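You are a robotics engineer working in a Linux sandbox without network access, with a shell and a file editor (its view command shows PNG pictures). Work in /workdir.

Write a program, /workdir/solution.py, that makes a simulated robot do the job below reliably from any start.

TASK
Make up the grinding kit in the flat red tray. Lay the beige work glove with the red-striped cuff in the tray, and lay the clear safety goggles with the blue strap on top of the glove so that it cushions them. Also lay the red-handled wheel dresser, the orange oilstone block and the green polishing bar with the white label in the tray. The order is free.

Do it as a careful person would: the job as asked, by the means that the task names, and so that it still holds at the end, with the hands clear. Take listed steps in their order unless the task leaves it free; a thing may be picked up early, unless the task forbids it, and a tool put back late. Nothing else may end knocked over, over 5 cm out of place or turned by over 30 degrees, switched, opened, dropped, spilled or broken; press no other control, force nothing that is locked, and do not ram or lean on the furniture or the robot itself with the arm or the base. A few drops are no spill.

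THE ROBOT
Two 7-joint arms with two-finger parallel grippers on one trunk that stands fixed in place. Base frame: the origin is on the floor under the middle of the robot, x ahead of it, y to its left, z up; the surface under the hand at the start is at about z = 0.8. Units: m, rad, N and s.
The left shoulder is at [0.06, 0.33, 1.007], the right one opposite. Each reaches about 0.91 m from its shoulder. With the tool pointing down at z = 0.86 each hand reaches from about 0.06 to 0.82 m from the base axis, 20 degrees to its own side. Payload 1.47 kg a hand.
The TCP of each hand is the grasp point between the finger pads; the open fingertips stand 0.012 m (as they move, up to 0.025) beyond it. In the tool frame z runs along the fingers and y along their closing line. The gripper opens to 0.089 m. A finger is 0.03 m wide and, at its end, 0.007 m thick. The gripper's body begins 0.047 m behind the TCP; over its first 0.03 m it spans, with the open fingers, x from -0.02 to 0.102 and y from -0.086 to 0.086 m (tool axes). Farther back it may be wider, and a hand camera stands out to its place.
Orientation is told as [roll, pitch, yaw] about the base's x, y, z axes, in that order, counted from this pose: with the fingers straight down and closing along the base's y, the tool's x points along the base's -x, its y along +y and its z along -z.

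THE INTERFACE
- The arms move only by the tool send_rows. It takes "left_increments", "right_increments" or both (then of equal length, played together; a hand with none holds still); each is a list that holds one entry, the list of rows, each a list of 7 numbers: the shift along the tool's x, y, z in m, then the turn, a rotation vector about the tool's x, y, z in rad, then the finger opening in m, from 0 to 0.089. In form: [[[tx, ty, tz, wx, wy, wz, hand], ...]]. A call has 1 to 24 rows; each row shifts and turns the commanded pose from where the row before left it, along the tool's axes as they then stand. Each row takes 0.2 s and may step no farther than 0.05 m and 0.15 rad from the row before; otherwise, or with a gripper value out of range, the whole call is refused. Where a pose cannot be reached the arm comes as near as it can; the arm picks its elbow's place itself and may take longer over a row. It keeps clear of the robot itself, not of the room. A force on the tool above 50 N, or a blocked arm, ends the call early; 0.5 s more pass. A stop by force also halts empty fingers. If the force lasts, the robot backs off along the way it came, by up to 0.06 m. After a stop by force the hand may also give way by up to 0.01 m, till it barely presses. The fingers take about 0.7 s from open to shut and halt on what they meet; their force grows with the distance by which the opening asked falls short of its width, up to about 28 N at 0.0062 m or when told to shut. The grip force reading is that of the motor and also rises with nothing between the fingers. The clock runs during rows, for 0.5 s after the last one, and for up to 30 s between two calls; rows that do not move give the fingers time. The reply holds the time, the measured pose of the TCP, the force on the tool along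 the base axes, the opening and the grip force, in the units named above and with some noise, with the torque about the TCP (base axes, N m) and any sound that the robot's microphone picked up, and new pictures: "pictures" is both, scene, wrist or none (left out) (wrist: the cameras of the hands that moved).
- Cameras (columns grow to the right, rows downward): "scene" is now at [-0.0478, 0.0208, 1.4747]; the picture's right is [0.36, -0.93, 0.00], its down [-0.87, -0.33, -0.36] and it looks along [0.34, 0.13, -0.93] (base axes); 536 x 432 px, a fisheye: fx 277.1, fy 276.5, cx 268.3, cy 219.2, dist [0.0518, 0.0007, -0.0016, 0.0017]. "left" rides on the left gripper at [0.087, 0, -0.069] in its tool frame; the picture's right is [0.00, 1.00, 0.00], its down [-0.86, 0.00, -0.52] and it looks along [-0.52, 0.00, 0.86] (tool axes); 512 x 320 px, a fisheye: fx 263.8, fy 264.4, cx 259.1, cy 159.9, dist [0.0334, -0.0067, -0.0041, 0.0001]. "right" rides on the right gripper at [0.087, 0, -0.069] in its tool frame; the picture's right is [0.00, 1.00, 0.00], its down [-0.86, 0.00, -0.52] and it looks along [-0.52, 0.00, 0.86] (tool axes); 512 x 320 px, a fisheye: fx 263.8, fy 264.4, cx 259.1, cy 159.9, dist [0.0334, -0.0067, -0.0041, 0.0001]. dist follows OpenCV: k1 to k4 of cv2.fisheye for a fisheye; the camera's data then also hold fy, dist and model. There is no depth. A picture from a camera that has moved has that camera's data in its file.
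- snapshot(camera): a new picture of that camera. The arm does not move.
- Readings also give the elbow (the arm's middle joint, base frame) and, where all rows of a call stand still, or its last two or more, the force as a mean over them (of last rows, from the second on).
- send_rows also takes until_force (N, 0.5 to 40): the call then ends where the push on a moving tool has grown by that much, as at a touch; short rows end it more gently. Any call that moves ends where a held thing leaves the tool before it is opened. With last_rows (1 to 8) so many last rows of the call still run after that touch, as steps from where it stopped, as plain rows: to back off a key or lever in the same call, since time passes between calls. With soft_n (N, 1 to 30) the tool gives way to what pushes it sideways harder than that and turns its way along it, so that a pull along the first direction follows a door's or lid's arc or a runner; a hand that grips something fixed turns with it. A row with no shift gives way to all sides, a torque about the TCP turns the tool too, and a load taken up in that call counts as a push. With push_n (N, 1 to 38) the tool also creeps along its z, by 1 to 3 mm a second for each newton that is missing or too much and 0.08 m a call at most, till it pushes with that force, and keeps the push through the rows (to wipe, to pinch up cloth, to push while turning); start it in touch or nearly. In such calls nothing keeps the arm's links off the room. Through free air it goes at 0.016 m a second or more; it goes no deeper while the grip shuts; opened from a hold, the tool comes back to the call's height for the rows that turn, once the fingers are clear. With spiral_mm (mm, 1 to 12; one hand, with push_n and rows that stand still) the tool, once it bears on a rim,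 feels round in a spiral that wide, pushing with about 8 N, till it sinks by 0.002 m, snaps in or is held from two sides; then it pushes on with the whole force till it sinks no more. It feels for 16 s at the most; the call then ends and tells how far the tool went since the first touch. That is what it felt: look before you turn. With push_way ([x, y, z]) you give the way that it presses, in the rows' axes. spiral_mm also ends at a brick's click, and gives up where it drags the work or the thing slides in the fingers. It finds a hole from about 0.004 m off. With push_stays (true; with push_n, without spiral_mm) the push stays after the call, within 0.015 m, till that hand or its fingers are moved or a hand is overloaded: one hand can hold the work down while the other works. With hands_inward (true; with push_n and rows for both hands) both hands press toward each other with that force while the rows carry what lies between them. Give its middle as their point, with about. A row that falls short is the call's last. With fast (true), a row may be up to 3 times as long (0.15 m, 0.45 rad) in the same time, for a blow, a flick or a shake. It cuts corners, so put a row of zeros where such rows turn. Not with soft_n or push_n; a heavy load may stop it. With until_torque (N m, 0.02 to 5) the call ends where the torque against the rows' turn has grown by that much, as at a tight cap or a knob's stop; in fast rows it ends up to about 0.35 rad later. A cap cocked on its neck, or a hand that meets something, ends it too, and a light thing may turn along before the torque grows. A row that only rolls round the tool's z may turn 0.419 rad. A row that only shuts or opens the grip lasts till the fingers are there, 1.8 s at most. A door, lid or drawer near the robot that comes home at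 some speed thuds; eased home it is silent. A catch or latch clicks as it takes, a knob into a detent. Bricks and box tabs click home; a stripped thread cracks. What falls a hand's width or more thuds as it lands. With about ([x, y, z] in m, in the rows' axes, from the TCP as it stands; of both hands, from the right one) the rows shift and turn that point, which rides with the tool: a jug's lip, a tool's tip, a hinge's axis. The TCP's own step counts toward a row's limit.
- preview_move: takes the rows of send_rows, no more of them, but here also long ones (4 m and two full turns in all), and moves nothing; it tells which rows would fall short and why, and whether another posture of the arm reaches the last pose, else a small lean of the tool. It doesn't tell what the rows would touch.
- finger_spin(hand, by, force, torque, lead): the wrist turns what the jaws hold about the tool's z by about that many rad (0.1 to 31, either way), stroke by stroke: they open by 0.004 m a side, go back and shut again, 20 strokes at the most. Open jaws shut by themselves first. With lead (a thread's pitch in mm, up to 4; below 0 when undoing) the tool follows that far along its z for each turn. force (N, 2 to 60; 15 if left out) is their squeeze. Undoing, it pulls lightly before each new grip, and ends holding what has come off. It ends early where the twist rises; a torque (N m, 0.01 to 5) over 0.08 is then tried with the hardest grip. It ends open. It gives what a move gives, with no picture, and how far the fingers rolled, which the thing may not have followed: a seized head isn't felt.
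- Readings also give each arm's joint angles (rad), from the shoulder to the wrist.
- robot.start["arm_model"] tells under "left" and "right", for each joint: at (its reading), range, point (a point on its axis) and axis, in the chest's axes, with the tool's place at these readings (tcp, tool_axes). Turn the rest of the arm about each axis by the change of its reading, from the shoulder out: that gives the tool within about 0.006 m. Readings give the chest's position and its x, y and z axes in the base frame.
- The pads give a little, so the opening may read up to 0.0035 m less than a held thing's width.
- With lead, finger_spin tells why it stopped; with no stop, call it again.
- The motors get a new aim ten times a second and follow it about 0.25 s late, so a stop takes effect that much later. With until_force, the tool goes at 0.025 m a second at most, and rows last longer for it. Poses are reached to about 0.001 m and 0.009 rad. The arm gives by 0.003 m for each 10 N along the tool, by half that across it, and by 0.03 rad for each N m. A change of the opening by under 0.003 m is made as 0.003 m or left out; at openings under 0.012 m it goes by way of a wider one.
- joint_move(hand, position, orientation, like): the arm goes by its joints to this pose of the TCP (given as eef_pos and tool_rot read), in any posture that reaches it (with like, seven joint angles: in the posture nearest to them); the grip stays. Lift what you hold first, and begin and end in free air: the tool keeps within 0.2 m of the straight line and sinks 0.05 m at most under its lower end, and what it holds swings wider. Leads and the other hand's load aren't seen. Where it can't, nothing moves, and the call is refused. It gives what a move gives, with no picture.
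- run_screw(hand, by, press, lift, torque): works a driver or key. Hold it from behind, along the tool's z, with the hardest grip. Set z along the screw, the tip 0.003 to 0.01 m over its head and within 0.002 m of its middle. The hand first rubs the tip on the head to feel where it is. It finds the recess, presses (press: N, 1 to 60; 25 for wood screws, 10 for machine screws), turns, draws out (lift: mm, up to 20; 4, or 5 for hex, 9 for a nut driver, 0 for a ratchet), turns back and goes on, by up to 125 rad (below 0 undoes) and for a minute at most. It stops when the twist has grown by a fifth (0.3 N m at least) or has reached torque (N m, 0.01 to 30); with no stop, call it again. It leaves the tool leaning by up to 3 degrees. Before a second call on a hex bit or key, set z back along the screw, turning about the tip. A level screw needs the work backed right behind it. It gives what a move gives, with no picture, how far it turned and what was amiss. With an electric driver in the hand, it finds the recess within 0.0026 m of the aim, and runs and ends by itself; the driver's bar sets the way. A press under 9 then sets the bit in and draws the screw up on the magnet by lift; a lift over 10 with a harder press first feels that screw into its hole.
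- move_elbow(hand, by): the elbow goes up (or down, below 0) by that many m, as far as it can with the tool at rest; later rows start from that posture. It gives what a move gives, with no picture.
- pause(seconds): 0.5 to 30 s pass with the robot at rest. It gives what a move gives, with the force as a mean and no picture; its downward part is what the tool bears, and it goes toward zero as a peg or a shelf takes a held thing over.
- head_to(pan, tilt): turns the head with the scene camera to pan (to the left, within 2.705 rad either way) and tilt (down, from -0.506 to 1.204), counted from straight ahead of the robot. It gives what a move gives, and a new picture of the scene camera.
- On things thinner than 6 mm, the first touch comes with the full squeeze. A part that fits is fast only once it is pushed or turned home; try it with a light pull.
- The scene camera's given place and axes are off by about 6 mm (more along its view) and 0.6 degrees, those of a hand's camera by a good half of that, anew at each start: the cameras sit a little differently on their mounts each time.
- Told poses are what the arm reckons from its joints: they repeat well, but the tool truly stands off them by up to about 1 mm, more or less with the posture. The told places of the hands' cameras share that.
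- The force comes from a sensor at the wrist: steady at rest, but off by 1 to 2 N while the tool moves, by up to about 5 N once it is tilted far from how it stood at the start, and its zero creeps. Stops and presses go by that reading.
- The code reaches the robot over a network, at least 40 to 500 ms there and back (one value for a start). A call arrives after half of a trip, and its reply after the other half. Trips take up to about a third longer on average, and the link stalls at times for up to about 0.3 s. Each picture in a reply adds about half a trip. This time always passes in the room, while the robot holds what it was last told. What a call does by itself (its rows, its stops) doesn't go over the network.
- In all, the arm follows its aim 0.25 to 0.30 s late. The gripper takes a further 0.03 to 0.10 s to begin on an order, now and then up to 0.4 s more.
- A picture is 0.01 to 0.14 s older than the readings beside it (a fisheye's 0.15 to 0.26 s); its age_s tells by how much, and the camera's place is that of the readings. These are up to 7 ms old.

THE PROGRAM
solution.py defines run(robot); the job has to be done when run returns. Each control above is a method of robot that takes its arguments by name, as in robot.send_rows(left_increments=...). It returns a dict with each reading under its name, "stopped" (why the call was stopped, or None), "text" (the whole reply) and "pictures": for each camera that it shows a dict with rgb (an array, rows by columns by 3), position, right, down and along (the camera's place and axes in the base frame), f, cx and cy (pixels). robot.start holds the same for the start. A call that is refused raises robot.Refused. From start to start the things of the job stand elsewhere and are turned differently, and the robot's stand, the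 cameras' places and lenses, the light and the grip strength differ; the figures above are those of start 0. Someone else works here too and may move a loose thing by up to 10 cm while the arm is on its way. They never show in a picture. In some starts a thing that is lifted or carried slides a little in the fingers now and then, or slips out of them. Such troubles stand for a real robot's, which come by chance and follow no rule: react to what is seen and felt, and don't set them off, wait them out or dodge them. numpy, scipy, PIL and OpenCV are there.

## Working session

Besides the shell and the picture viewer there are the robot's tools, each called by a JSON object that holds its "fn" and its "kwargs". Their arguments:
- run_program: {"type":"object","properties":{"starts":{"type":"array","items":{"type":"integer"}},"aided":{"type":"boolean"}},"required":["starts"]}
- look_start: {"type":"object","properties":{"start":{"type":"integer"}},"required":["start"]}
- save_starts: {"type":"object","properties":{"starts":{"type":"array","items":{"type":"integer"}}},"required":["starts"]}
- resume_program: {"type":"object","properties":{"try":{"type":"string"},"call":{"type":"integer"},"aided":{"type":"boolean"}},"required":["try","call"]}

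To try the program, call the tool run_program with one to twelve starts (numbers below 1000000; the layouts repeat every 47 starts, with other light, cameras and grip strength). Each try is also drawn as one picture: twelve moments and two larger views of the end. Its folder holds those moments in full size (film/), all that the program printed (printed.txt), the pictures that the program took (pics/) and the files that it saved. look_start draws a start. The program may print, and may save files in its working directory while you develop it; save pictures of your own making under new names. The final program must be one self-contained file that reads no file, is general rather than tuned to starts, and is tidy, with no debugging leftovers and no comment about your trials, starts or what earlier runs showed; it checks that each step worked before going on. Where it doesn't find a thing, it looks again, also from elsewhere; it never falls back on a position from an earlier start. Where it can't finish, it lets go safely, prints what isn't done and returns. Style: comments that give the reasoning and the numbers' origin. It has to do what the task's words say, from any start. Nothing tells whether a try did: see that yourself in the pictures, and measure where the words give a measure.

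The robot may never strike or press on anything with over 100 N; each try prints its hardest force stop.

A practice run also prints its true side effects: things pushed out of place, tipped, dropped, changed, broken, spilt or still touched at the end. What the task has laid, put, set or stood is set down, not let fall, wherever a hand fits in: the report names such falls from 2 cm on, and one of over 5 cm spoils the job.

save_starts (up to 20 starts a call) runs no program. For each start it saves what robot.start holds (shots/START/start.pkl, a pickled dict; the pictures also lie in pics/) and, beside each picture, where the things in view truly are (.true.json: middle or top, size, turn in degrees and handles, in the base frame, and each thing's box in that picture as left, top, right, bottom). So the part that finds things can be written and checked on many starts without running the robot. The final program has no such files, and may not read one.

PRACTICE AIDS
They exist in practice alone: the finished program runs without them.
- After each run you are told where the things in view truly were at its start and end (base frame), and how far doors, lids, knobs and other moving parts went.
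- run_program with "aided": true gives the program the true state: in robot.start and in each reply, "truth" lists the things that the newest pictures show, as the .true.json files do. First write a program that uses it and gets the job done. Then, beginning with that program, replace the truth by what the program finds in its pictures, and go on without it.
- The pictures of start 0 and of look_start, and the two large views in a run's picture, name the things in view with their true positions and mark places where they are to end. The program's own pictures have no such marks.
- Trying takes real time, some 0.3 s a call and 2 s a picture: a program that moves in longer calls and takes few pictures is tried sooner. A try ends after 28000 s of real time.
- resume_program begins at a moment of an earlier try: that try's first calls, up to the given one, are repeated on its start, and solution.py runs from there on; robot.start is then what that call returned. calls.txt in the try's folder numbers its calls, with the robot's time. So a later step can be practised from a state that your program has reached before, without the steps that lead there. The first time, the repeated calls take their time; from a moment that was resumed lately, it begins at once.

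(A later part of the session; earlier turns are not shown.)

```bash
cd /workdir; sed -n 1,280p dev/src/d_job.py
```

```text
# --------------------------------------------------------------------- the job

# Parked out to the sides, the arms hide nothing of the bench from the head camera.
PARKING = {'left': np.array([0.17, 0.62, 1.12]), 'right': np.array([0.17, -0.62, 1.12])}
ELBOW_UP = [-1.2, -0.5, 0.0, 2.2, 0.0, 1.4, 0.0]    # joint angles near that pose, for both arms
TOUCH = 3.0         # N; a moving tool's force reading is off by up to 2 N
VIEW_DISTANCE = {'tray': 0.42, 'glove': 0.34, 'goggles': 0.28}      # 0.24 for the tools
CLOSE = 0.008       # from those distances a sighting's doubt is less than this
ATTEMPTS = 24       # for each thing: one fall can take six; a dead end counts as six


class Job:
    def __init__(self, robot):
        self.robot = robot
        self.readings = dict(robot.start)
        self.opening = dict.fromkeys(HANDS, WIDEST)     # as last asked for
        self.parked = set()
        self.mounts = {}        # each hand camera's error, see mount_error
        self.places = {}        # where each thing was last seen
        self.doubts = {}        # how far off each place that was seen may be
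        self.area = None        # where the bench is known to be, see spanned
        self.attempts = dict.fromkeys(ORDER, 0)
        self.current = None     # the thing that is being worked on
        self.flipped = False    # whether the glove lies on its other face
        self.slides = []        # each slide so far: from which place, and its heading
        self.dragged = np.zeros(2)      # how far slides have taken the tray along
        self.laid = set()       # what has been set down gently and not dropped since
        self.fumbled = set()    # what the fingers failed to get hold of where it lies

    # ---- moving

    def call(self, control, **arguments):
        reply = getattr(self.robot, control)(**arguments)
        self.readings.update(reply)
        return reply

    def pose(self, hand):
        turn = Rotation.from_euler('xyz', self.readings[hand + '_tool_rot']).as_matrix()
        return np.array(self.readings[hand + '_eef_pos']), turn @ ZERO_TURN

    def width(self, hand):
        return self.readings[hand + '_width']

    def play(self, hand, poses, **options):
        """One call through (position, axes, opening) steps; gives why it stopped, or None."""
        rows = [[*(a[1].T @ (b[0] - a[0])), *Rotation.from_matrix(a[1].T @ b[1]).as_rotvec(),
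                 min(b[2], WIDEST)] for a, b in zip(poses, poses[1:])]
        self.opening[hand] = rows[-1][6]
        self.parked.discard(hand)
        rows = np.array(rows).tolist()
        return self.call('send_rows', **{hand + '_increments': [rows]}, **options)['stopped']

    def follow(self, hand, poses, step=0.045, opening=None, **options):
        """Move through the poses, by at most `step` a row; gives why it stopped, or None."""
        opening = self.opening[hand] if opening is None else opening
        steps = []
        for a, b in zip([self.pose(hand), *poses], poses):
            angle = Rotation.from_matrix(a[1].T @ b[1]).magnitude()
            count = int(max(np.linalg.norm(b[0] - a[0]) / step, angle / 0.135)) + 1
            steps += zip(*between(a, b, np.arange(1, count + 1) / count), [opening] * count)
        for first in range(0, len(steps), 24):
            # Later calls go on from the commanded pose, which the step before names.
            before = steps[first - 1] if first else self.pose(hand)
            stopped = self.play(hand, [before, *steps[first:first + 24]], **options)
            if stopped:
                return stopped
        return None

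    def reach(self, hand, poses, **options):
        """Follow an empty hand's way to its end.

        Coming off a thing that the fingers only touched stops a call as if it had been lost.
        """
        for _ in range(3):
            stopped = self.follow(hand, poses, **options)
            if not stopped or 'left the tool' not in stopped:
                break
            here = self.pose(hand)[0]
            poses = poses[int(np.argmin([np.linalg.norm(p[0] - here) for p in poses])):]
        if stopped or np.linalg.norm(self.pose(hand)[0] - poses[-1][0]) > 0.012:
            raise Setback(f'the {hand} hand did not get where it was sent ({stopped})')

    def press_along(self, hand, goal, force, rows):
        """Move level to a pose's place and heading, pressing downwards all the way."""
        start = self.pose(hand)
        shares = np.r_[np.zeros(5), np.linspace(0, 1, rows + 1)]    # the push builds up first
        way = between(start, (goal[0] * [1, 1, 0] + start[0] * UP, goal[1]), shares)
        self.play(hand, [(*pose, self.opening[hand]) for pose in zip(*way)],
                  push_n=force, push_way=(-UP @ start[1]).tolist())

    def set_fingers(self, hand, opening):
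        here = self.pose(hand)
        self.play(hand, [here, (*here, opening)])

    def travel(self, hand, goal, opening=WIDEST):
        """Bring an empty hand to a pose, past all the things."""
        widest = max(opening, self.opening[hand])
        way, _ = route(hand, self.pose(hand), goal, widest, blocks(self.places))
        self.reach(hand, way, opening=opening)

    def lower(self, hand, goal, beyond=0.0):
        """Go to a pose and on downwards till a touch; gives how far above the pose it ended."""
        for _ in range(3):
            stopped = self.follow(hand, [raised(goal, -beyond)], step=0.005, until_force=TOUCH)
            if not stopped or 'left the tool' not in stopped:
                break
        return self.pose(hand)[0][2] - goal[0][2]

    def rise(self, hand, by):
        """Draw an empty hand up out of the things, and back a little where it is stretched."""
        position, axes = self.pose(hand)
        back = unit((SHOULDER[hand] - position) * [1, 1, 0])
        excess = max(0.0, posture(hand, (position + by * UP, axes))[1] - 0.64)
        self.reach(hand, [(position + by * UP + excess * back, axes)], step=0.02)

    def park(self, hand):
        """Take an arm aside, and give it a posture with room in every joint."""
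        if hand in self.parked:
            return
        goal = PARKING[hand], tool_axes(heading(PARKING[hand] - SHOULDER[hand]))
        turn = Rotation.from_matrix(goal[1] @ ZERO_TURN).as_euler('xyz')
        for near in (self.pose(hand)[0][2] < 1.0, True):    # from low down a joint move may sink into things
            if near:
                self.travel(hand, goal)
            with contextlib.suppress(self.robot.Refused):
                self.call('joint_move', hand=hand, position=goal[0].tolist(),
                          orientation=turn.tolist(), like=ELBOW_UP)
                break
        self.parked.add(hand)

    # ---- looking

    def photograph(self, hand):
        self.call('pause', seconds=0.5)     # a picture is up to 0.26 s old: let the arm settle
        camera = self.call('snapshot', camera=hand)['pictures'][hand]
        points = finger_points(self.width(hand))
        fingers = [carried(points[side * points[:, 1] > 0], self.pose(hand)) for side in (-1, 1)]
        return Picture(camera, self.mounts.get(hand), fingers)

    def sight(self, picture, name, least=0.5):
        """A thing's sighting.  While it is being handled, the glove may take any of its shapes."""
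        shapes = {'glove': ['flipped glove' if self.flipped else 'glove']}.get(name, [])
        if name == self.current == 'glove':
            shapes = ['glove', 'flipped glove', 'humped glove']
        return picture.find(name, self.places, least, shapes)

    def believe(self, name, sighting):
        """Keep a sighting's place, with the height of whatever lifts the thing off the ground."""
        place = sighting.place
        if name in ORDER:       # the places are kept in the order in which things came to lie
            below = dict(itertools.takewhile(lambda item: item[0] != name, self.places.items()))
            place = place._replace(z=perch(name, place, below))
        if name == self.current == 'glove' and sighting.doubt < CLOSE:
            # A flat glove matches its model by over 0.75, a tilted one by under 0.7.
            if sighting.shape == 'humped glove' or sighting.match < 0.72:
                place = place._replace(z=max(place.z, TRAY_FLOOR + 0.03))
            else:
                self.flipped = sighting.shape == 'flipped glove'
        self.places[name], self.doubts[place] = place, sighting.doubt

    def note(self, picture, sought=None):
        """Bring the places up to date; gives the names of what the picture shows.

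        A look from afar does not overrule a closer one, unless the thing has plainly moved.
        sought: what the picture was aimed at.  It is accepted even if it lies askew.
        """
        seen = set()
        for name in SIZE:
            old = self.places.get(name)
            sighting = self.sight(picture, name, 0.3 if name == sought else 0.5)
            if sighting:
                seen.add(name)
                if (sighting.doubt < max(CLOSE, 1.3 * self.doubts.get(old, 1))
                        or apart(old, sighting.place) > 3 * sighting.doubt):
                    self.believe(name, sighting)
        return seen

    def overview(self):
        self.call('pause', seconds=0.5)
        return Picture(self.call('snapshot', camera='scene')['pictures']['scene'])

    def survey(self):
        for hand in HANDS:
            self.park(hand)
        self.call('head_to', pan=0.2, tilt=0.85)    # this takes in the whole bench
        self.note(self.overview())

    def view(self, hand, place, distance, towards=None, plumb=False):
        """A hand camera's picture of a place.

        towards: a heading for the hand's camera side.  plumb: look straight down instead.
        """
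        self.park(other(hand))
        target = to_base(place, 0.012 * UP)
        if plumb:
            axes = tool_axes(heading(target - SHOULDER[hand]), SIGHT)
        else:
            axes = tool_axes(heading(self.pose(hand)[1][:, 0]) if towards is None else towards)
        self.travel(hand, lookout(hand, target, axes, distance, blocks(self.places)))
        return self.photograph(hand)

    def locate(self, name):
        """A thing's place.  If unknown, it is looked for from the head, then from each hand."""
        if name not in self.places:
            self.survey()
        for x, y in ((0.6, 0.0), (0.7, 0.45), (0.4, 0.4), (0.7, -0.35), (0.4, -0.3)):
            if name not in self.places:
                self.note(self.view(HANDS[y < 0], Place(x, y, 0, BENCH), 0.45))
        if name not in self.places:
            raise DeadEnd(f'cannot find the {name}')
        return self.places[name]

    def inspect(self, hand, name, towards=None):
        """Measure a thing from close by; gives the names of all that the picture showed.

        After a mishap it may lie at any height, which only misleads a slanting look.
        """
        distance, plumb = VIEW_DISTANCE.get(name, 0.24), self.attempts.get(name, 0) > 1
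        for _ in range(3):
            place = self.locate(name)
            seen = self.note(self.view(hand, place, distance, towards, plumb), name)
            if name not in seen:
                del self.places[name]
            elif np.hypot(self.places[name].x - place.x, self.places[name].y - place.y) < 0.05:
                return seen
        raise DeadEnd(f'cannot make out the {name} from close by')

    def calibrate(self, hand):
        """Find a hand camera's error, which is 5 mm at the bench, from three looks at the tray."""
        for _ in range(2):
            tray = self.locate('tray')
            outwards = heading(to_base(tray, 0 * UP) - SHOULDER[hand])
            pictures = [self.view(hand, tray, VIEW_DISTANCE['tray'], outwards + turn)
                        for turn in (1.5, 0, -1.5)]
            trays = [picture.find('tray', self.places) for picture in pictures]
            if all(trays) and all(apart(t.place, trays[1].place) < 0.03 for t in trays):    # it lay still
                self.mounts[hand] = mount_error(pictures, trays[1].place)
            for picture in pictures:
                self.note(picture)
            if hand in self.mounts:
                return

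    # ---- one thing

    def lies_well(self, name):
        """Whether a thing, as last seen, lies where the task wants it."""
        under = 'glove' if name == 'goggles' else 'tray'
        if not (name in self.places and under in self.places):
            return False
        place = self.places[name]
        if name == 'goggles':       # the frame and the strap's back both stand on the glove
            feet = to_own(self.places['glove'], to_base(place, [(0, -0.045, 0), (0, 0.04, 0)]))
            return self.lies_well('glove') and (abs(feet[:, :2]) < [0.115, 0.062]).all()
        points = to_own(self.places['tray'], to_base(place, outline(name)))
        return place.z < TRAY_FLOOR + 0.005 and (abs(points[:, :2]) < TRAY_ROOM + 0.004).all()

    def waiting(self, but=None):
        """What is still to be laid.  A thing that fell into the tray is laid anew."""
        return [name for name in ORDER if name != but and self.attempts[name] < ATTEMPTS
                and not (name in self.laid and self.lies_well(name))]

    def plan(self, name, hands=HANDS):
        self.locate(name)
        self.locate('glove' if name == 'goggles' else 'tray')
        if name == 'glove':
            return plan_glove(hands, self.places, self.flipped)
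        if name == 'goggles':
            return plan_goggles(hands, self.places)
        return plan_tool(name, hands, self.places, self.waiting(name))

    def approach(self, name):
        """Measure a thing, plan, and bring the open hand over it; None if there is no plan.

        Someone may move the thing meanwhile, so a last look has to show it still there.
        That look is too close to measure by; if it is in doubt, the thing is measured anew.
        """
        place, can = self.locate(name), self.places.get('can')
        if can and np.hypot(can.x - place.x, can.y - place.y) < 0.28:
```

```bash
cd /workdir; sed -n 281,540p dev/src/d_job.py
```

```text
            # The hand will come near the can, whose foot may be hidden from the head.
            self.note(self.view(nearer_hand(can), can, 0.46), 'can')
        plan, before = self.plan(name), None
        for _ in range(4):
            if plan:
                self.inspect(plan.hand, name, heading(pose_at(self.places[name], plan.pick)[1][:, 0]))
            else:
                self.inspect(nearer_hand(self.places[name]), name)
            plan, place = self.plan(name), self.places[name]
            if plan is None:
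                return None
            self.park(other(plan.hand))
            self.travel(plan.hand, raised(pose_at(place, plan.pick), hover_height(name)), plan.opening)
            sighting = self.sight(self.photograph(plan.hand), name)
            if any(witness and apart(witness, place) < 0.012
                   for witness in (sighting and sighting.place, before)):
                return plan
            before = place
        raise Setback(f'cannot find the {name} twice at the same place')

    def holds(self, hand, name):
        """Whether the fingers stand about as far apart as the thing is thick."""
        return -0.012 < self.width(hand) - HOLD[name].width < 0.022

    def descend(self, name, plan, beyond=0.0):
        """Sink the open fingers to their first pose at a thing; gives how far above it they ended."""
        hand, pose = plan.hand, pose_at(self.places[name], plan.pick)
        above = pose[0] * [1, 1, 0] + self.pose(hand)[0] * UP, pose[1]
        if np.linalg.norm(above[0] - self.pose(hand)[0]) > 0.004:
            self.reach(hand, [above])
        short = self.lower(hand, pose, beyond)
        if short > 0.007:
            self.fumbled.add(name)
            raise Setback(f'the fingers met something above the {name}')
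        return short

    def grip(self, name, hand):
        self.laid.discard(name)
        self.set_fingers(hand, 0.0)
        if not self.holds(hand, name):
            self.fumbled.add(name)
            raise Setback(f'the fingers did not close on the {name}')

    def haul(self, name, hand, poses, **options):
        """Move a held thing; gives why the move stopped, or None."""
        stopped = self.follow(hand, poses, **options)
        if not self.holds(hand, name):
            self.places[name] = Place(*self.pose(hand)[0][:2], 0, BENCH)    # to be looked for here
            raise Setback(f'the {name} slipped out of the fingers')
        return stopped

    def carry(self, name, hand, goal, load, gripped):
        """Carry a held thing to a pose.  load: its points, measured from the TCP.

        A thing that has slid down in the fingers would drag the light tray along.  A slide
        of 10 mm shows as about 1 mm in the opening, so that is compared with the one it
        was `gripped` at before each stretch, and after a slide the way goes on higher.
        """
        obstacles, first = blocks(self.places, [name]), self.pose(hand)
        for higher in (0.0, 0.03):
            start = raised(self.pose(hand), higher)
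            points = load @ rot(UP, heading(start[1][:, 0]) - heading(first[1][:, 0])).T
            way, _ = route(hand, start, raised(goal, higher), gripped, obstacles, points, self.area)
            for stretch in np.array_split(np.arange(len(way)), len(way) // 7 + 1):
                slid = not higher and abs(self.width(hand) - gripped) > 0.0011
                if slid or self.haul(name, hand, [way[i] for i in stretch], step=0.032):
                    break
            else:
                return
        raise Setback(f'the way with the {name} is barred')

    def move_thing(self, name, plan):
        """Take a tool or the goggles to the planned spot and set it down by touch."""
        hand, place = plan.hand, self.places[name]
        # A thing that lies across another is somewhere between that one's top and the ground:
        # the fingers sink as far as they can without getting the other between them too,
        # and leave room for their tips' swing.
        jaws = carried(shutting(name, plan.opening), pose_at(place._replace(z=0), plan.pick))
        levels = [block[-1] + 0.003 - HOLD[name].floor for block in blocks(self.places, [name])
                  if clearance(jaws, [block]) < 0.002]
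        spare = max(place.z - max([foot_height(name, place, self.places), *levels]), 0)
        higher = self.descend(name, plan, beyond=spare) + spare
        if higher > 0.003:
            swing = overhang(HOLD[name].width) - overhang(plan.opening) + 0.002
            self.reach(hand, [raised(self.pose(hand), swing)])
        self.grip(name, hand)
        load = to_base(place, outline(name)) - self.pose(hand)[0]
        gripped, lift = self.width(hand), CARRY + 0.01 * (name == 'goggles')    # they pass over tools
        del self.places[name]
        self.haul(name, hand, [raised(self.pose(hand), lift)], step=0.012)
        target = place_on(self.places['glove' if name == 'goggles' else 'tray'], plan.spot)
        goal = pose_at(target, plan.hold)
        self.carry(name, hand, raised(goal, BENCH + lift + higher - target.z), load, gripped)
        self.lower(hand, goal, beyond=0.004)
        held = self.holds(hand, name)
        self.set_fingers(hand, min(WIDEST, max(self.width(hand), HOLD[name].width) + 2 * EASE))
        self.places[name] = target
        self.rise(hand, hover_height(name))
        if not held:
            raise Setback(f'the {name} slipped out just over the tray')

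    def pinch_glove(self, plan):
        """Come down astride the glove's edge, push up to it, and pinch the glove into a ridge."""
        hand, glove = plan.hand, self.places['glove']
        clear = self.descend('glove', plan, beyond=0.008) + 0.003
        self.laid.discard('glove')
        self.reach(hand, [raised(pose_at(glove, pose), clear) for pose in (plan.pick, plan.steps[0])],
                   step=0.004)
        # 8 N keeps the glove under the inner fingertip; four still rows let that push build up.
        steps = plan.steps
        for _ in range(3):
            if len(steps) > 2:
                self.play(hand, [steps[0]] * 4 + steps, push_n=8)
                steps = [step for step in steps if step[2] < self.width(hand) + 0.002]
        self.grip('glove', hand)

    def move_glove(self, plan):
        """Lift the glove by a pinch and drape it over the planned spot."""
        hand, glove = plan.hand, self.places['glove']
        self.pinch_glove(plan)
        # It hangs narrower than it lay, and may swing its cuff by 10 degrees.
        hanging = outline('glove') * [1, -0.9 if self.flipped else 0.9, 0] - GLOVE_HANG * UP
        load = to_base(glove, hanging) - self.pose(hand)[0]
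        del self.places['glove']
        self.haul('glove', hand, [raised(self.pose(hand), GLOVE_HANG + CARRY)], step=0.015)
        target = place_on(self.places['tray'], plan.spot)
        above, landed, down = (pose_at(target, pose) for pose in plan.hold)
        self.carry('glove', hand, above, load, self.width(hand))
        self.haul('glove', hand, [landed], step=0.01, until_force=TOUCH)
        # A push of 10 N sinks the hand about as fast as the glove unfolds, and spreads it flat.
        self.press_along(hand, down, 10, 19)
        self.lower(hand, down)
        held = self.holds(hand, 'glove')
        self.set_fingers(hand, 0.07)
        self.places['glove'] = target
        self.rise(hand, 0.08)
        if not held:
            raise Setback('the glove slipped out just over the tray')

    def slide(self, name, plan):
        """Press two fingertips on a thing and slide it to the planned place.

        One that lies across the rim may hook on it, and the tray slides at 2 N.  So the
        head then watches the tray after every 35 mm, and the slide ends if it comes along.
        """
        hand, place = plan.hand, self.places[name]
        start, end = pose_at(place, plan.pick), pose_at(plan.spot, plan.pick)
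        clear = SIZE[name][2] - PRESS[name].top + 0.045
        self.park(other(hand))
        self.travel(hand, raised(start, clear), plan.opening)
        self.lower(hand, start, beyond=place.z - BENCH + 0.005)
        astride = perch(name, place._replace(z=0), {'tray': self.places['tray']}) > 0
        before = astride and self.overview().find('tray', self.places, 0.3)
        way = apart(place, plan.spot)
        count = int(way / 0.035) + 1 if before else 1
        self.places[name] = plan.spot
        for goal in zip(*between(start, end, np.arange(1, count + 1) / count)):
            # 6 N is several times a thing's weight, so that the pads take it along.
            self.press_along(hand, goal, 6, int(np.clip(way / count / 0.006, 4, 19)))
            after = before and self.overview().find('tray', {'tray': before.place}, 0.3)
            if after and apart(before.place, after.place) > 0.015:
                self.dragged += np.subtract(after.place, before.place)[:2]
                break
        self.rise(hand, clear)

    def free(self, name):
        """Slide a thing to where it can be gripped."""
        self.fumbled.discard(name)
        self.inspect(nearer_hand(self.locate(name)), name)
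        self.locate('tray')
        place = self.places[name]
        vain = [angle for start, angle in self.slides if apart(start, place) < 0.012]
        plan = plan_freeing(name, self.places, self.area, self.flipped, self.dragged, vain)
        if plan is None:
            raise DeadEnd(f'there is no way to grip or to slide the {name}')
        self.slides.append((place, heading(np.subtract(plan.spot, place))))
        self.laid.discard(name)
        self.slide(name, plan)

    def arrange_glove(self):
        """Slide the glove aside till it lies wholly inside and leaves room for the rest."""
        for _ in range(3):
            plan = plan_arranging(self.places, self.waiting('glove'))
            if plan is None:
                return
            self.slide('glove', plan)
            self.review(plan.hand)

    def review(self, hand):
        """Look into the tray; what was laid there and does not show gets a look of its own."""
        unseen = self.laid - self.inspect(hand, 'tray')
        for name in unseen - ({'glove'} if 'goggles' in self.laid else set()):  # they hide it
            self.inspect(hand, name)

    def put(self, name):
        """One attempt at one thing, ending with a look at how it lies."""
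        self.current = name
        self.attempts[name] += 1
        plan = None if name in self.fumbled else self.approach(name)
        if plan is None:
            return self.free(name)
        if name == 'glove':
            self.move_glove(plan)
        else:
            self.move_thing(name, plan)
        self.laid.add(name)
        self.review(plan.hand)
        if name == 'glove':
            self.arrange_glove()

    def let_go(self):
        """After a setback: set down whatever a hand still holds, and get the hands clear."""
        for hand in set(HANDS) - self.parked:
            position, axes = self.pose(hand)
            if self.opening[hand] == 0 and self.width(hand) > 0.008:
                self.lower(hand, (position * [1, 1, 0] + (BENCH + 0.027) * UP, axes))
            if self.opening[hand] == 0:
                self.set_fingers(hand, min(WIDEST, self.width(hand) + 2 * EASE))
            for _ in range(3):
                if self.pose(hand)[0][2] < BENCH + 0.1:
                    position, axes = self.pose(hand)
                    self.follow(hand, [(position * [1, 1, 0] + (BENCH + 0.11) * UP, axes)], step=0.02)

    def attempt(self, step, *arguments):
        try:
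            step(*arguments)
        except (Setback, self.robot.Refused) as setback:
            print(f'Setback: {setback}')
            if self.current and isinstance(setback, DeadEnd):
                self.attempts[self.current] += 5
            self.let_go()

    def work(self):
        """Do what is not done yet, till a last look with the arms parked finds nothing to do."""
        self.attempt(self.survey)
        for hand in ('right', 'left'):
            self.attempt(self.calibrate, hand)
        if 'tray' not in self.places:
            return
        self.area = spanned(self.places)
        surveyed = False
        while True:
            due = [name for name in self.waiting() if name != 'goggles' or self.lies_well('glove')]
            if due:
                self.attempt(self.put, due[0])
            elif surveyed:
                return
            else:
                self.current = None
                self.attempt(self.survey)
            surveyed = not due


def run(robot):
    job = Job(robot)
    job.work()
    missing = [name for name in ORDER if not job.lies_well(name)]
    print('Not done: ' + ', '.join(missing) if missing else 'The kit is made up.')
```

```bash
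cd /workdir; cat dev/ends.py; ls runs | tail -30; ls runs/041_start20; cat dev/src/shim.py; cat dev/ed.py
```

```text
# ends.py pattern : last hand-camera view of each run, as a sheet
import sys,glob,pickle,cv2,numpy as np,os
ims=[]
for pat in sys.argv[1:]:
  for d in sorted(glob.glob('/workdir/runs/'+pat),key=lambda s:(s.split('_start')[0],int(s.split('start')[-1]))):
    f=[x for x in sorted(glob.glob(d+'/view_*.pkl')) if 'scene' not in x]
    if not f: continue
    im=np.ascontiguousarray(pickle.load(open(f[-1],'rb'))['picture']['rgb'][:,:,::-1]).astype(np.uint8)
    cv2.putText(im,os.path.basename(d),(5,15),0,0.5,(0,255,255),1); ims.append(im)
while len(ims)%3: ims.append(ims[0]*0)
cv2.imwrite('/workdir/dev/v/a.png',np.vstack([np.hstack(ims[i:i+3]) for i in range(0,len(ims),3)]))
039_start19
039_start2
039_start5
039_start6
039_start8
039_start9
040_start100
040_start101
040_start102
040_start103
040_start104
040_start105
040_start94
040_start95
040_start96
040_start97
040_start98
040_start99
041_start20
041_start21
041_start22
041_start23
041_start24
041_start25
041_start26
041_start27
041_start28
041_start29
041_start30
041_start31
calls.txt
film
film.png
log.txt
pics
printed.txt
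solution.py
view_005_scene.pkl
view_009_right.pkl
view_012_right.pkl
view_015_right.pkl
view_020_left.pkl
view_023_left.pkl
view_026_left.pkl
view_030_left.pkl
view_033_left.pkl
view_050_left.pkl
view_057_left.pkl
view_060_left.pkl
view_063_left.pkl
view_075_left.pkl
view_080_right.pkl
view_083_right.pkl
view_086_right.pkl
view_089_right.pkl
view_092_right.pkl
view_103_right.pkl
view_106_right.pkl
view_109_right.pkl
view_121_right.pkl
view_126_left.pkl
view_129_left.pkl
view_142_left.pkl
view_146_scene.pkl


# ---- DEV logging
import pickle, sys, time, io
np.set_printoptions(precision=3, suppress=True, linewidth=200)
_NM={'red tray':'tray','work gloves':'glove','safety goggles':'goggles','polishing bar':'bar','oilstone':'stone','wheel dresser':'dresser','spindle oil aerosol can':'can'}
_truth={}; _n=[0]
def _stack():
    f=sys._getframe(2); out=[]
    while f and f.f_code.co_name!='work' and len(out)<9:
        if f.f_code.co_name not in ('play','follow','call','_call','_w','photograph','<listcomp>'): out.append(f.f_code.co_name)
        f=f.f_back
    return '<'.join(out[:3])
_call0=Job.call
def _call(self,control,**a):
    r=_call0(self,control,**a); _n[0]+=1
    h=a.get('hand') or ('left' if 'left_increments' in a else 'right' if 'right_increments' in a else None)
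    if h:
        n=len(a.get(h+'_increments',[[]])[0]); o={k:v for k,v in a.items() if k in('until_force','push_n')}
        print('%3d %6.1f %s %-28s n%-2d %s p %s r %s F %s w %.4f q %s %s'%(_n[0],r['clock'],h[0],_stack(),n,''.join(k[0]+str(v) for k,v in o.items()),r[h+'_eef_pos'],np.round(r[h+'_tool_rot'],2).tolist(),r[h+'_force'],r[h+'_width'],np.round(r[h+'_joint angles'],1).tolist(),('STOP '+r['stopped'][:110]) if r['stopped'] else ''))
        for t in r.get('truth') or []:
            if _NM.get(t['name'])==self.current and self.opening[h]==0:
                P=self.pose(h); print('      HELD',self.current,np.round((np.array(t['centre'])-P[0])@P[1]*1e3).astype(int),'yaw',t['yaw'],'tilt',t['tilt'],t['foot_top_z'])
        for line in r['text'].split('\n'):
            if any(w in line.lower() for w in ('sound','thud','short','heard')): print('      TEXT',line[:200])
    if r.get('pictures') and control=='snapshot':
        _truth.clear()
        for t in r.get('truth') or []:
            if t['name'] in _NM: _truth[_NM[t['name']]]=t
            elif t['name']=='tray': _truth.setdefault('tray',dict(centre=t['top'],yaw=t['yaw'],foot_top_z=[0.8,0.825],tilt=0))
            else: print('      OTHER',t)
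        for c,p in r['pictures'].items():
            if not globals().get('MOCK'): pickle.dump(dict(picture=p,camera=c,width=self.readings.get(c+'_width'),truth=dict(_truth),mount=self.mounts.get(c),places={k:tuple(v) for k,v in self.places.items()},where=_stack(),readings={k:v for k,v in self.readings.items() if k not in('pictures','truth','text')}),open('view_%03d_%s.pkl'%(_n[0],c),'wb'))
            print('%3d %6.1f PICTURE %s %s'%(_n[0],self.readings['clock'],c,_stack()),' '.join('%s(%.3f %.3f %d z%.3f-%.3f t%d)'%(k,*t['centre'][:2],t['yaw'],*t['foot_top_z'],t['tilt']) for k,t in _truth.items()))
    return r
Job.call=_call
_find0=Picture.find
def _find(self,name,places,*a,**k):
    s=_find0(self,name,places,*a,**k); old=places.get(name)
    if s and (old is None or apart(old,s.place)>0.006 and s.doubt<0.012 or apart(old,s.place)>0.03): print('      SEEN %s%s %.3f %.3f %.0f z%.3f shown %.2f match %.2f doubt %.0f moved %.0f'%(name,'' if s.shape==name else ':'+s.shape[:4],*s.place[:2],np.degrees(s.place.yaw),s.place.z,s.shown,s.match,s.doubt*1e3,apart(old,s.place)*1e3 if old else -1))
    return s
Picture.find=_find
_me0=mount_error
def mount_error(*a):
    m=_me0(*a); print('    MOUNT',(m[:3]*1e3).round(1),np.degrees(m[3:]).round(2)); return m
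_plan0=Job.plan
def _plan(self,name,*a,**k):
    t=time.time(); p=_plan0(self,name,*a,**k)
    ang=lambda R:np.round([np.arcsin(np.clip(R[2,0]/np.hypot(R[2,0],R[2,2]),-1,1)),np.arcsin(R[2,1]),heading(R[:,1])+np.pi/2],2)
    if p is None: print('    PLAN',name,'NONE',np.array(self.places[name]))
    else:
        hd=p.hold[-1] if name=='glove' else p.hold; tg=place_on(self.places['glove' if name=='goggles' else 'tray'],p.spot)
        print('    PLAN %s %s %s cost %.1f open %.3f pick %s hold %s at %s spot %s target %.3f %.3f %d (%.1fs)'%(name,np.array(self.places[name]),p.hand,p.cost,p.opening,ang(p.pick[1]),ang(hd[1]),hd[0],np.array(p.spot)[:3],tg.x,tg.y,np.degrees(tg.yaw),time.time()-t))
    return p
Job.plan=_plan
_arr0=plan_arranging
def plan_arranging(places,*a):
    t=time.time(); p=_arr0(places,*a); g=places['glove']; tr=places['tray']
    print('    ARRANGE from',to_own(tr,[g.x,g.y,0])[:2],'%.0f'%np.degrees(wrap(g.yaw-tr.yaw)),p and (p.hand,round(p.cost,1),np.array(p.spot)[:3]),'(%.1fs)'%(time.time()-t))
    return p
_free0=plan_freeing
def plan_freeing(name,places,*a):
    t=time.time(); p=_free0(name,places,*a)
    print('    FREE',name,np.array(places[name]),p and (p.hand,round(p.cost,1),np.array(p.spot),p.pick[0]),'(%.1fs)'%(time.time()-t))
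    return p
_route0=route
def route(*a,**k):
    w,c=_route0(*a,**k)
    if c>12: print('    ROUTE cost %.1f'%c,a[1][0],'->',a[2][0])
    return w,c
_run0=run
def run(robot):
    # the full log goes to a file; only setbacks are printed
    buf=io.StringIO()
    try:
        with contextlib.redirect_stdout(buf): _run0(robot)
    finally:
        open('log.txt','w').write(buf.getvalue())
        for line in buf.getvalue().split('\n'):
            if line and not line[0] in ' 0123456789': print(line[:330]) if line not in ('Setback: .','Not done: bar, stone, dresser, goggles') else 0
class Ed:
    def __init__(s,n): s.p=f'/workdir/dev/src/{n}.py'; s.s=open(s.p).read()
    def rep(s,a,b):
        assert s.s.count(a)==1,(a,s.s.count(a)); s.s=s.s.replace(a,b); return s
    def cut(s,a,b,new):
        i=s.s.index(a); j=s.s.index(b,i); s.s=s.s[:i]+new+s.s[j:]; return s
    def __enter__(s): return s
    def __exit__(s,t,*a):
        if t is None: open(s.p,'w').write(s.s)
```

```bash
cd /workdir; python3 dev/ends.py '041_*'; awk 'length>100{print FILENAME": "FNR": "length}' dev/src/[a-d]_*.py
```

```text
dev/src/a_base.py: 328: 101
dev/src/b_see.py: 50: 104
dev/src/b_see.py: 51: 110
dev/src/b_see.py: 56: 109
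dev/src/b_see.py: 147: 103
dev/src/b_see.py: 159: 101
dev/src/b_see.py: 171: 103
dev/src/b_see.py: 202: 108
dev/src/b_see.py: 209: 103
dev/src/b_see.py: 215: 102
dev/src/b_see.py: 268: 107
dev/src/c_plan.py: 259: 102
dev/src/c_plan.py: 267: 101
dev/src/c_plan.py: 301: 102
dev/src/c_plan.py: 397: 103
dev/src/c_plan.py: 405: 101
dev/src/d_job.py: 124: 109
dev/src/d_job.py: 238: 106
dev/src/d_job.py: 286: 102
dev/src/d_job.py: 293: 103
dev/src/d_job.py: 306: 102
dev/src/d_job.py: 368: 102
dev/src/d_job.py: 387: 102
dev/src/d_job.py: 502: 102
```

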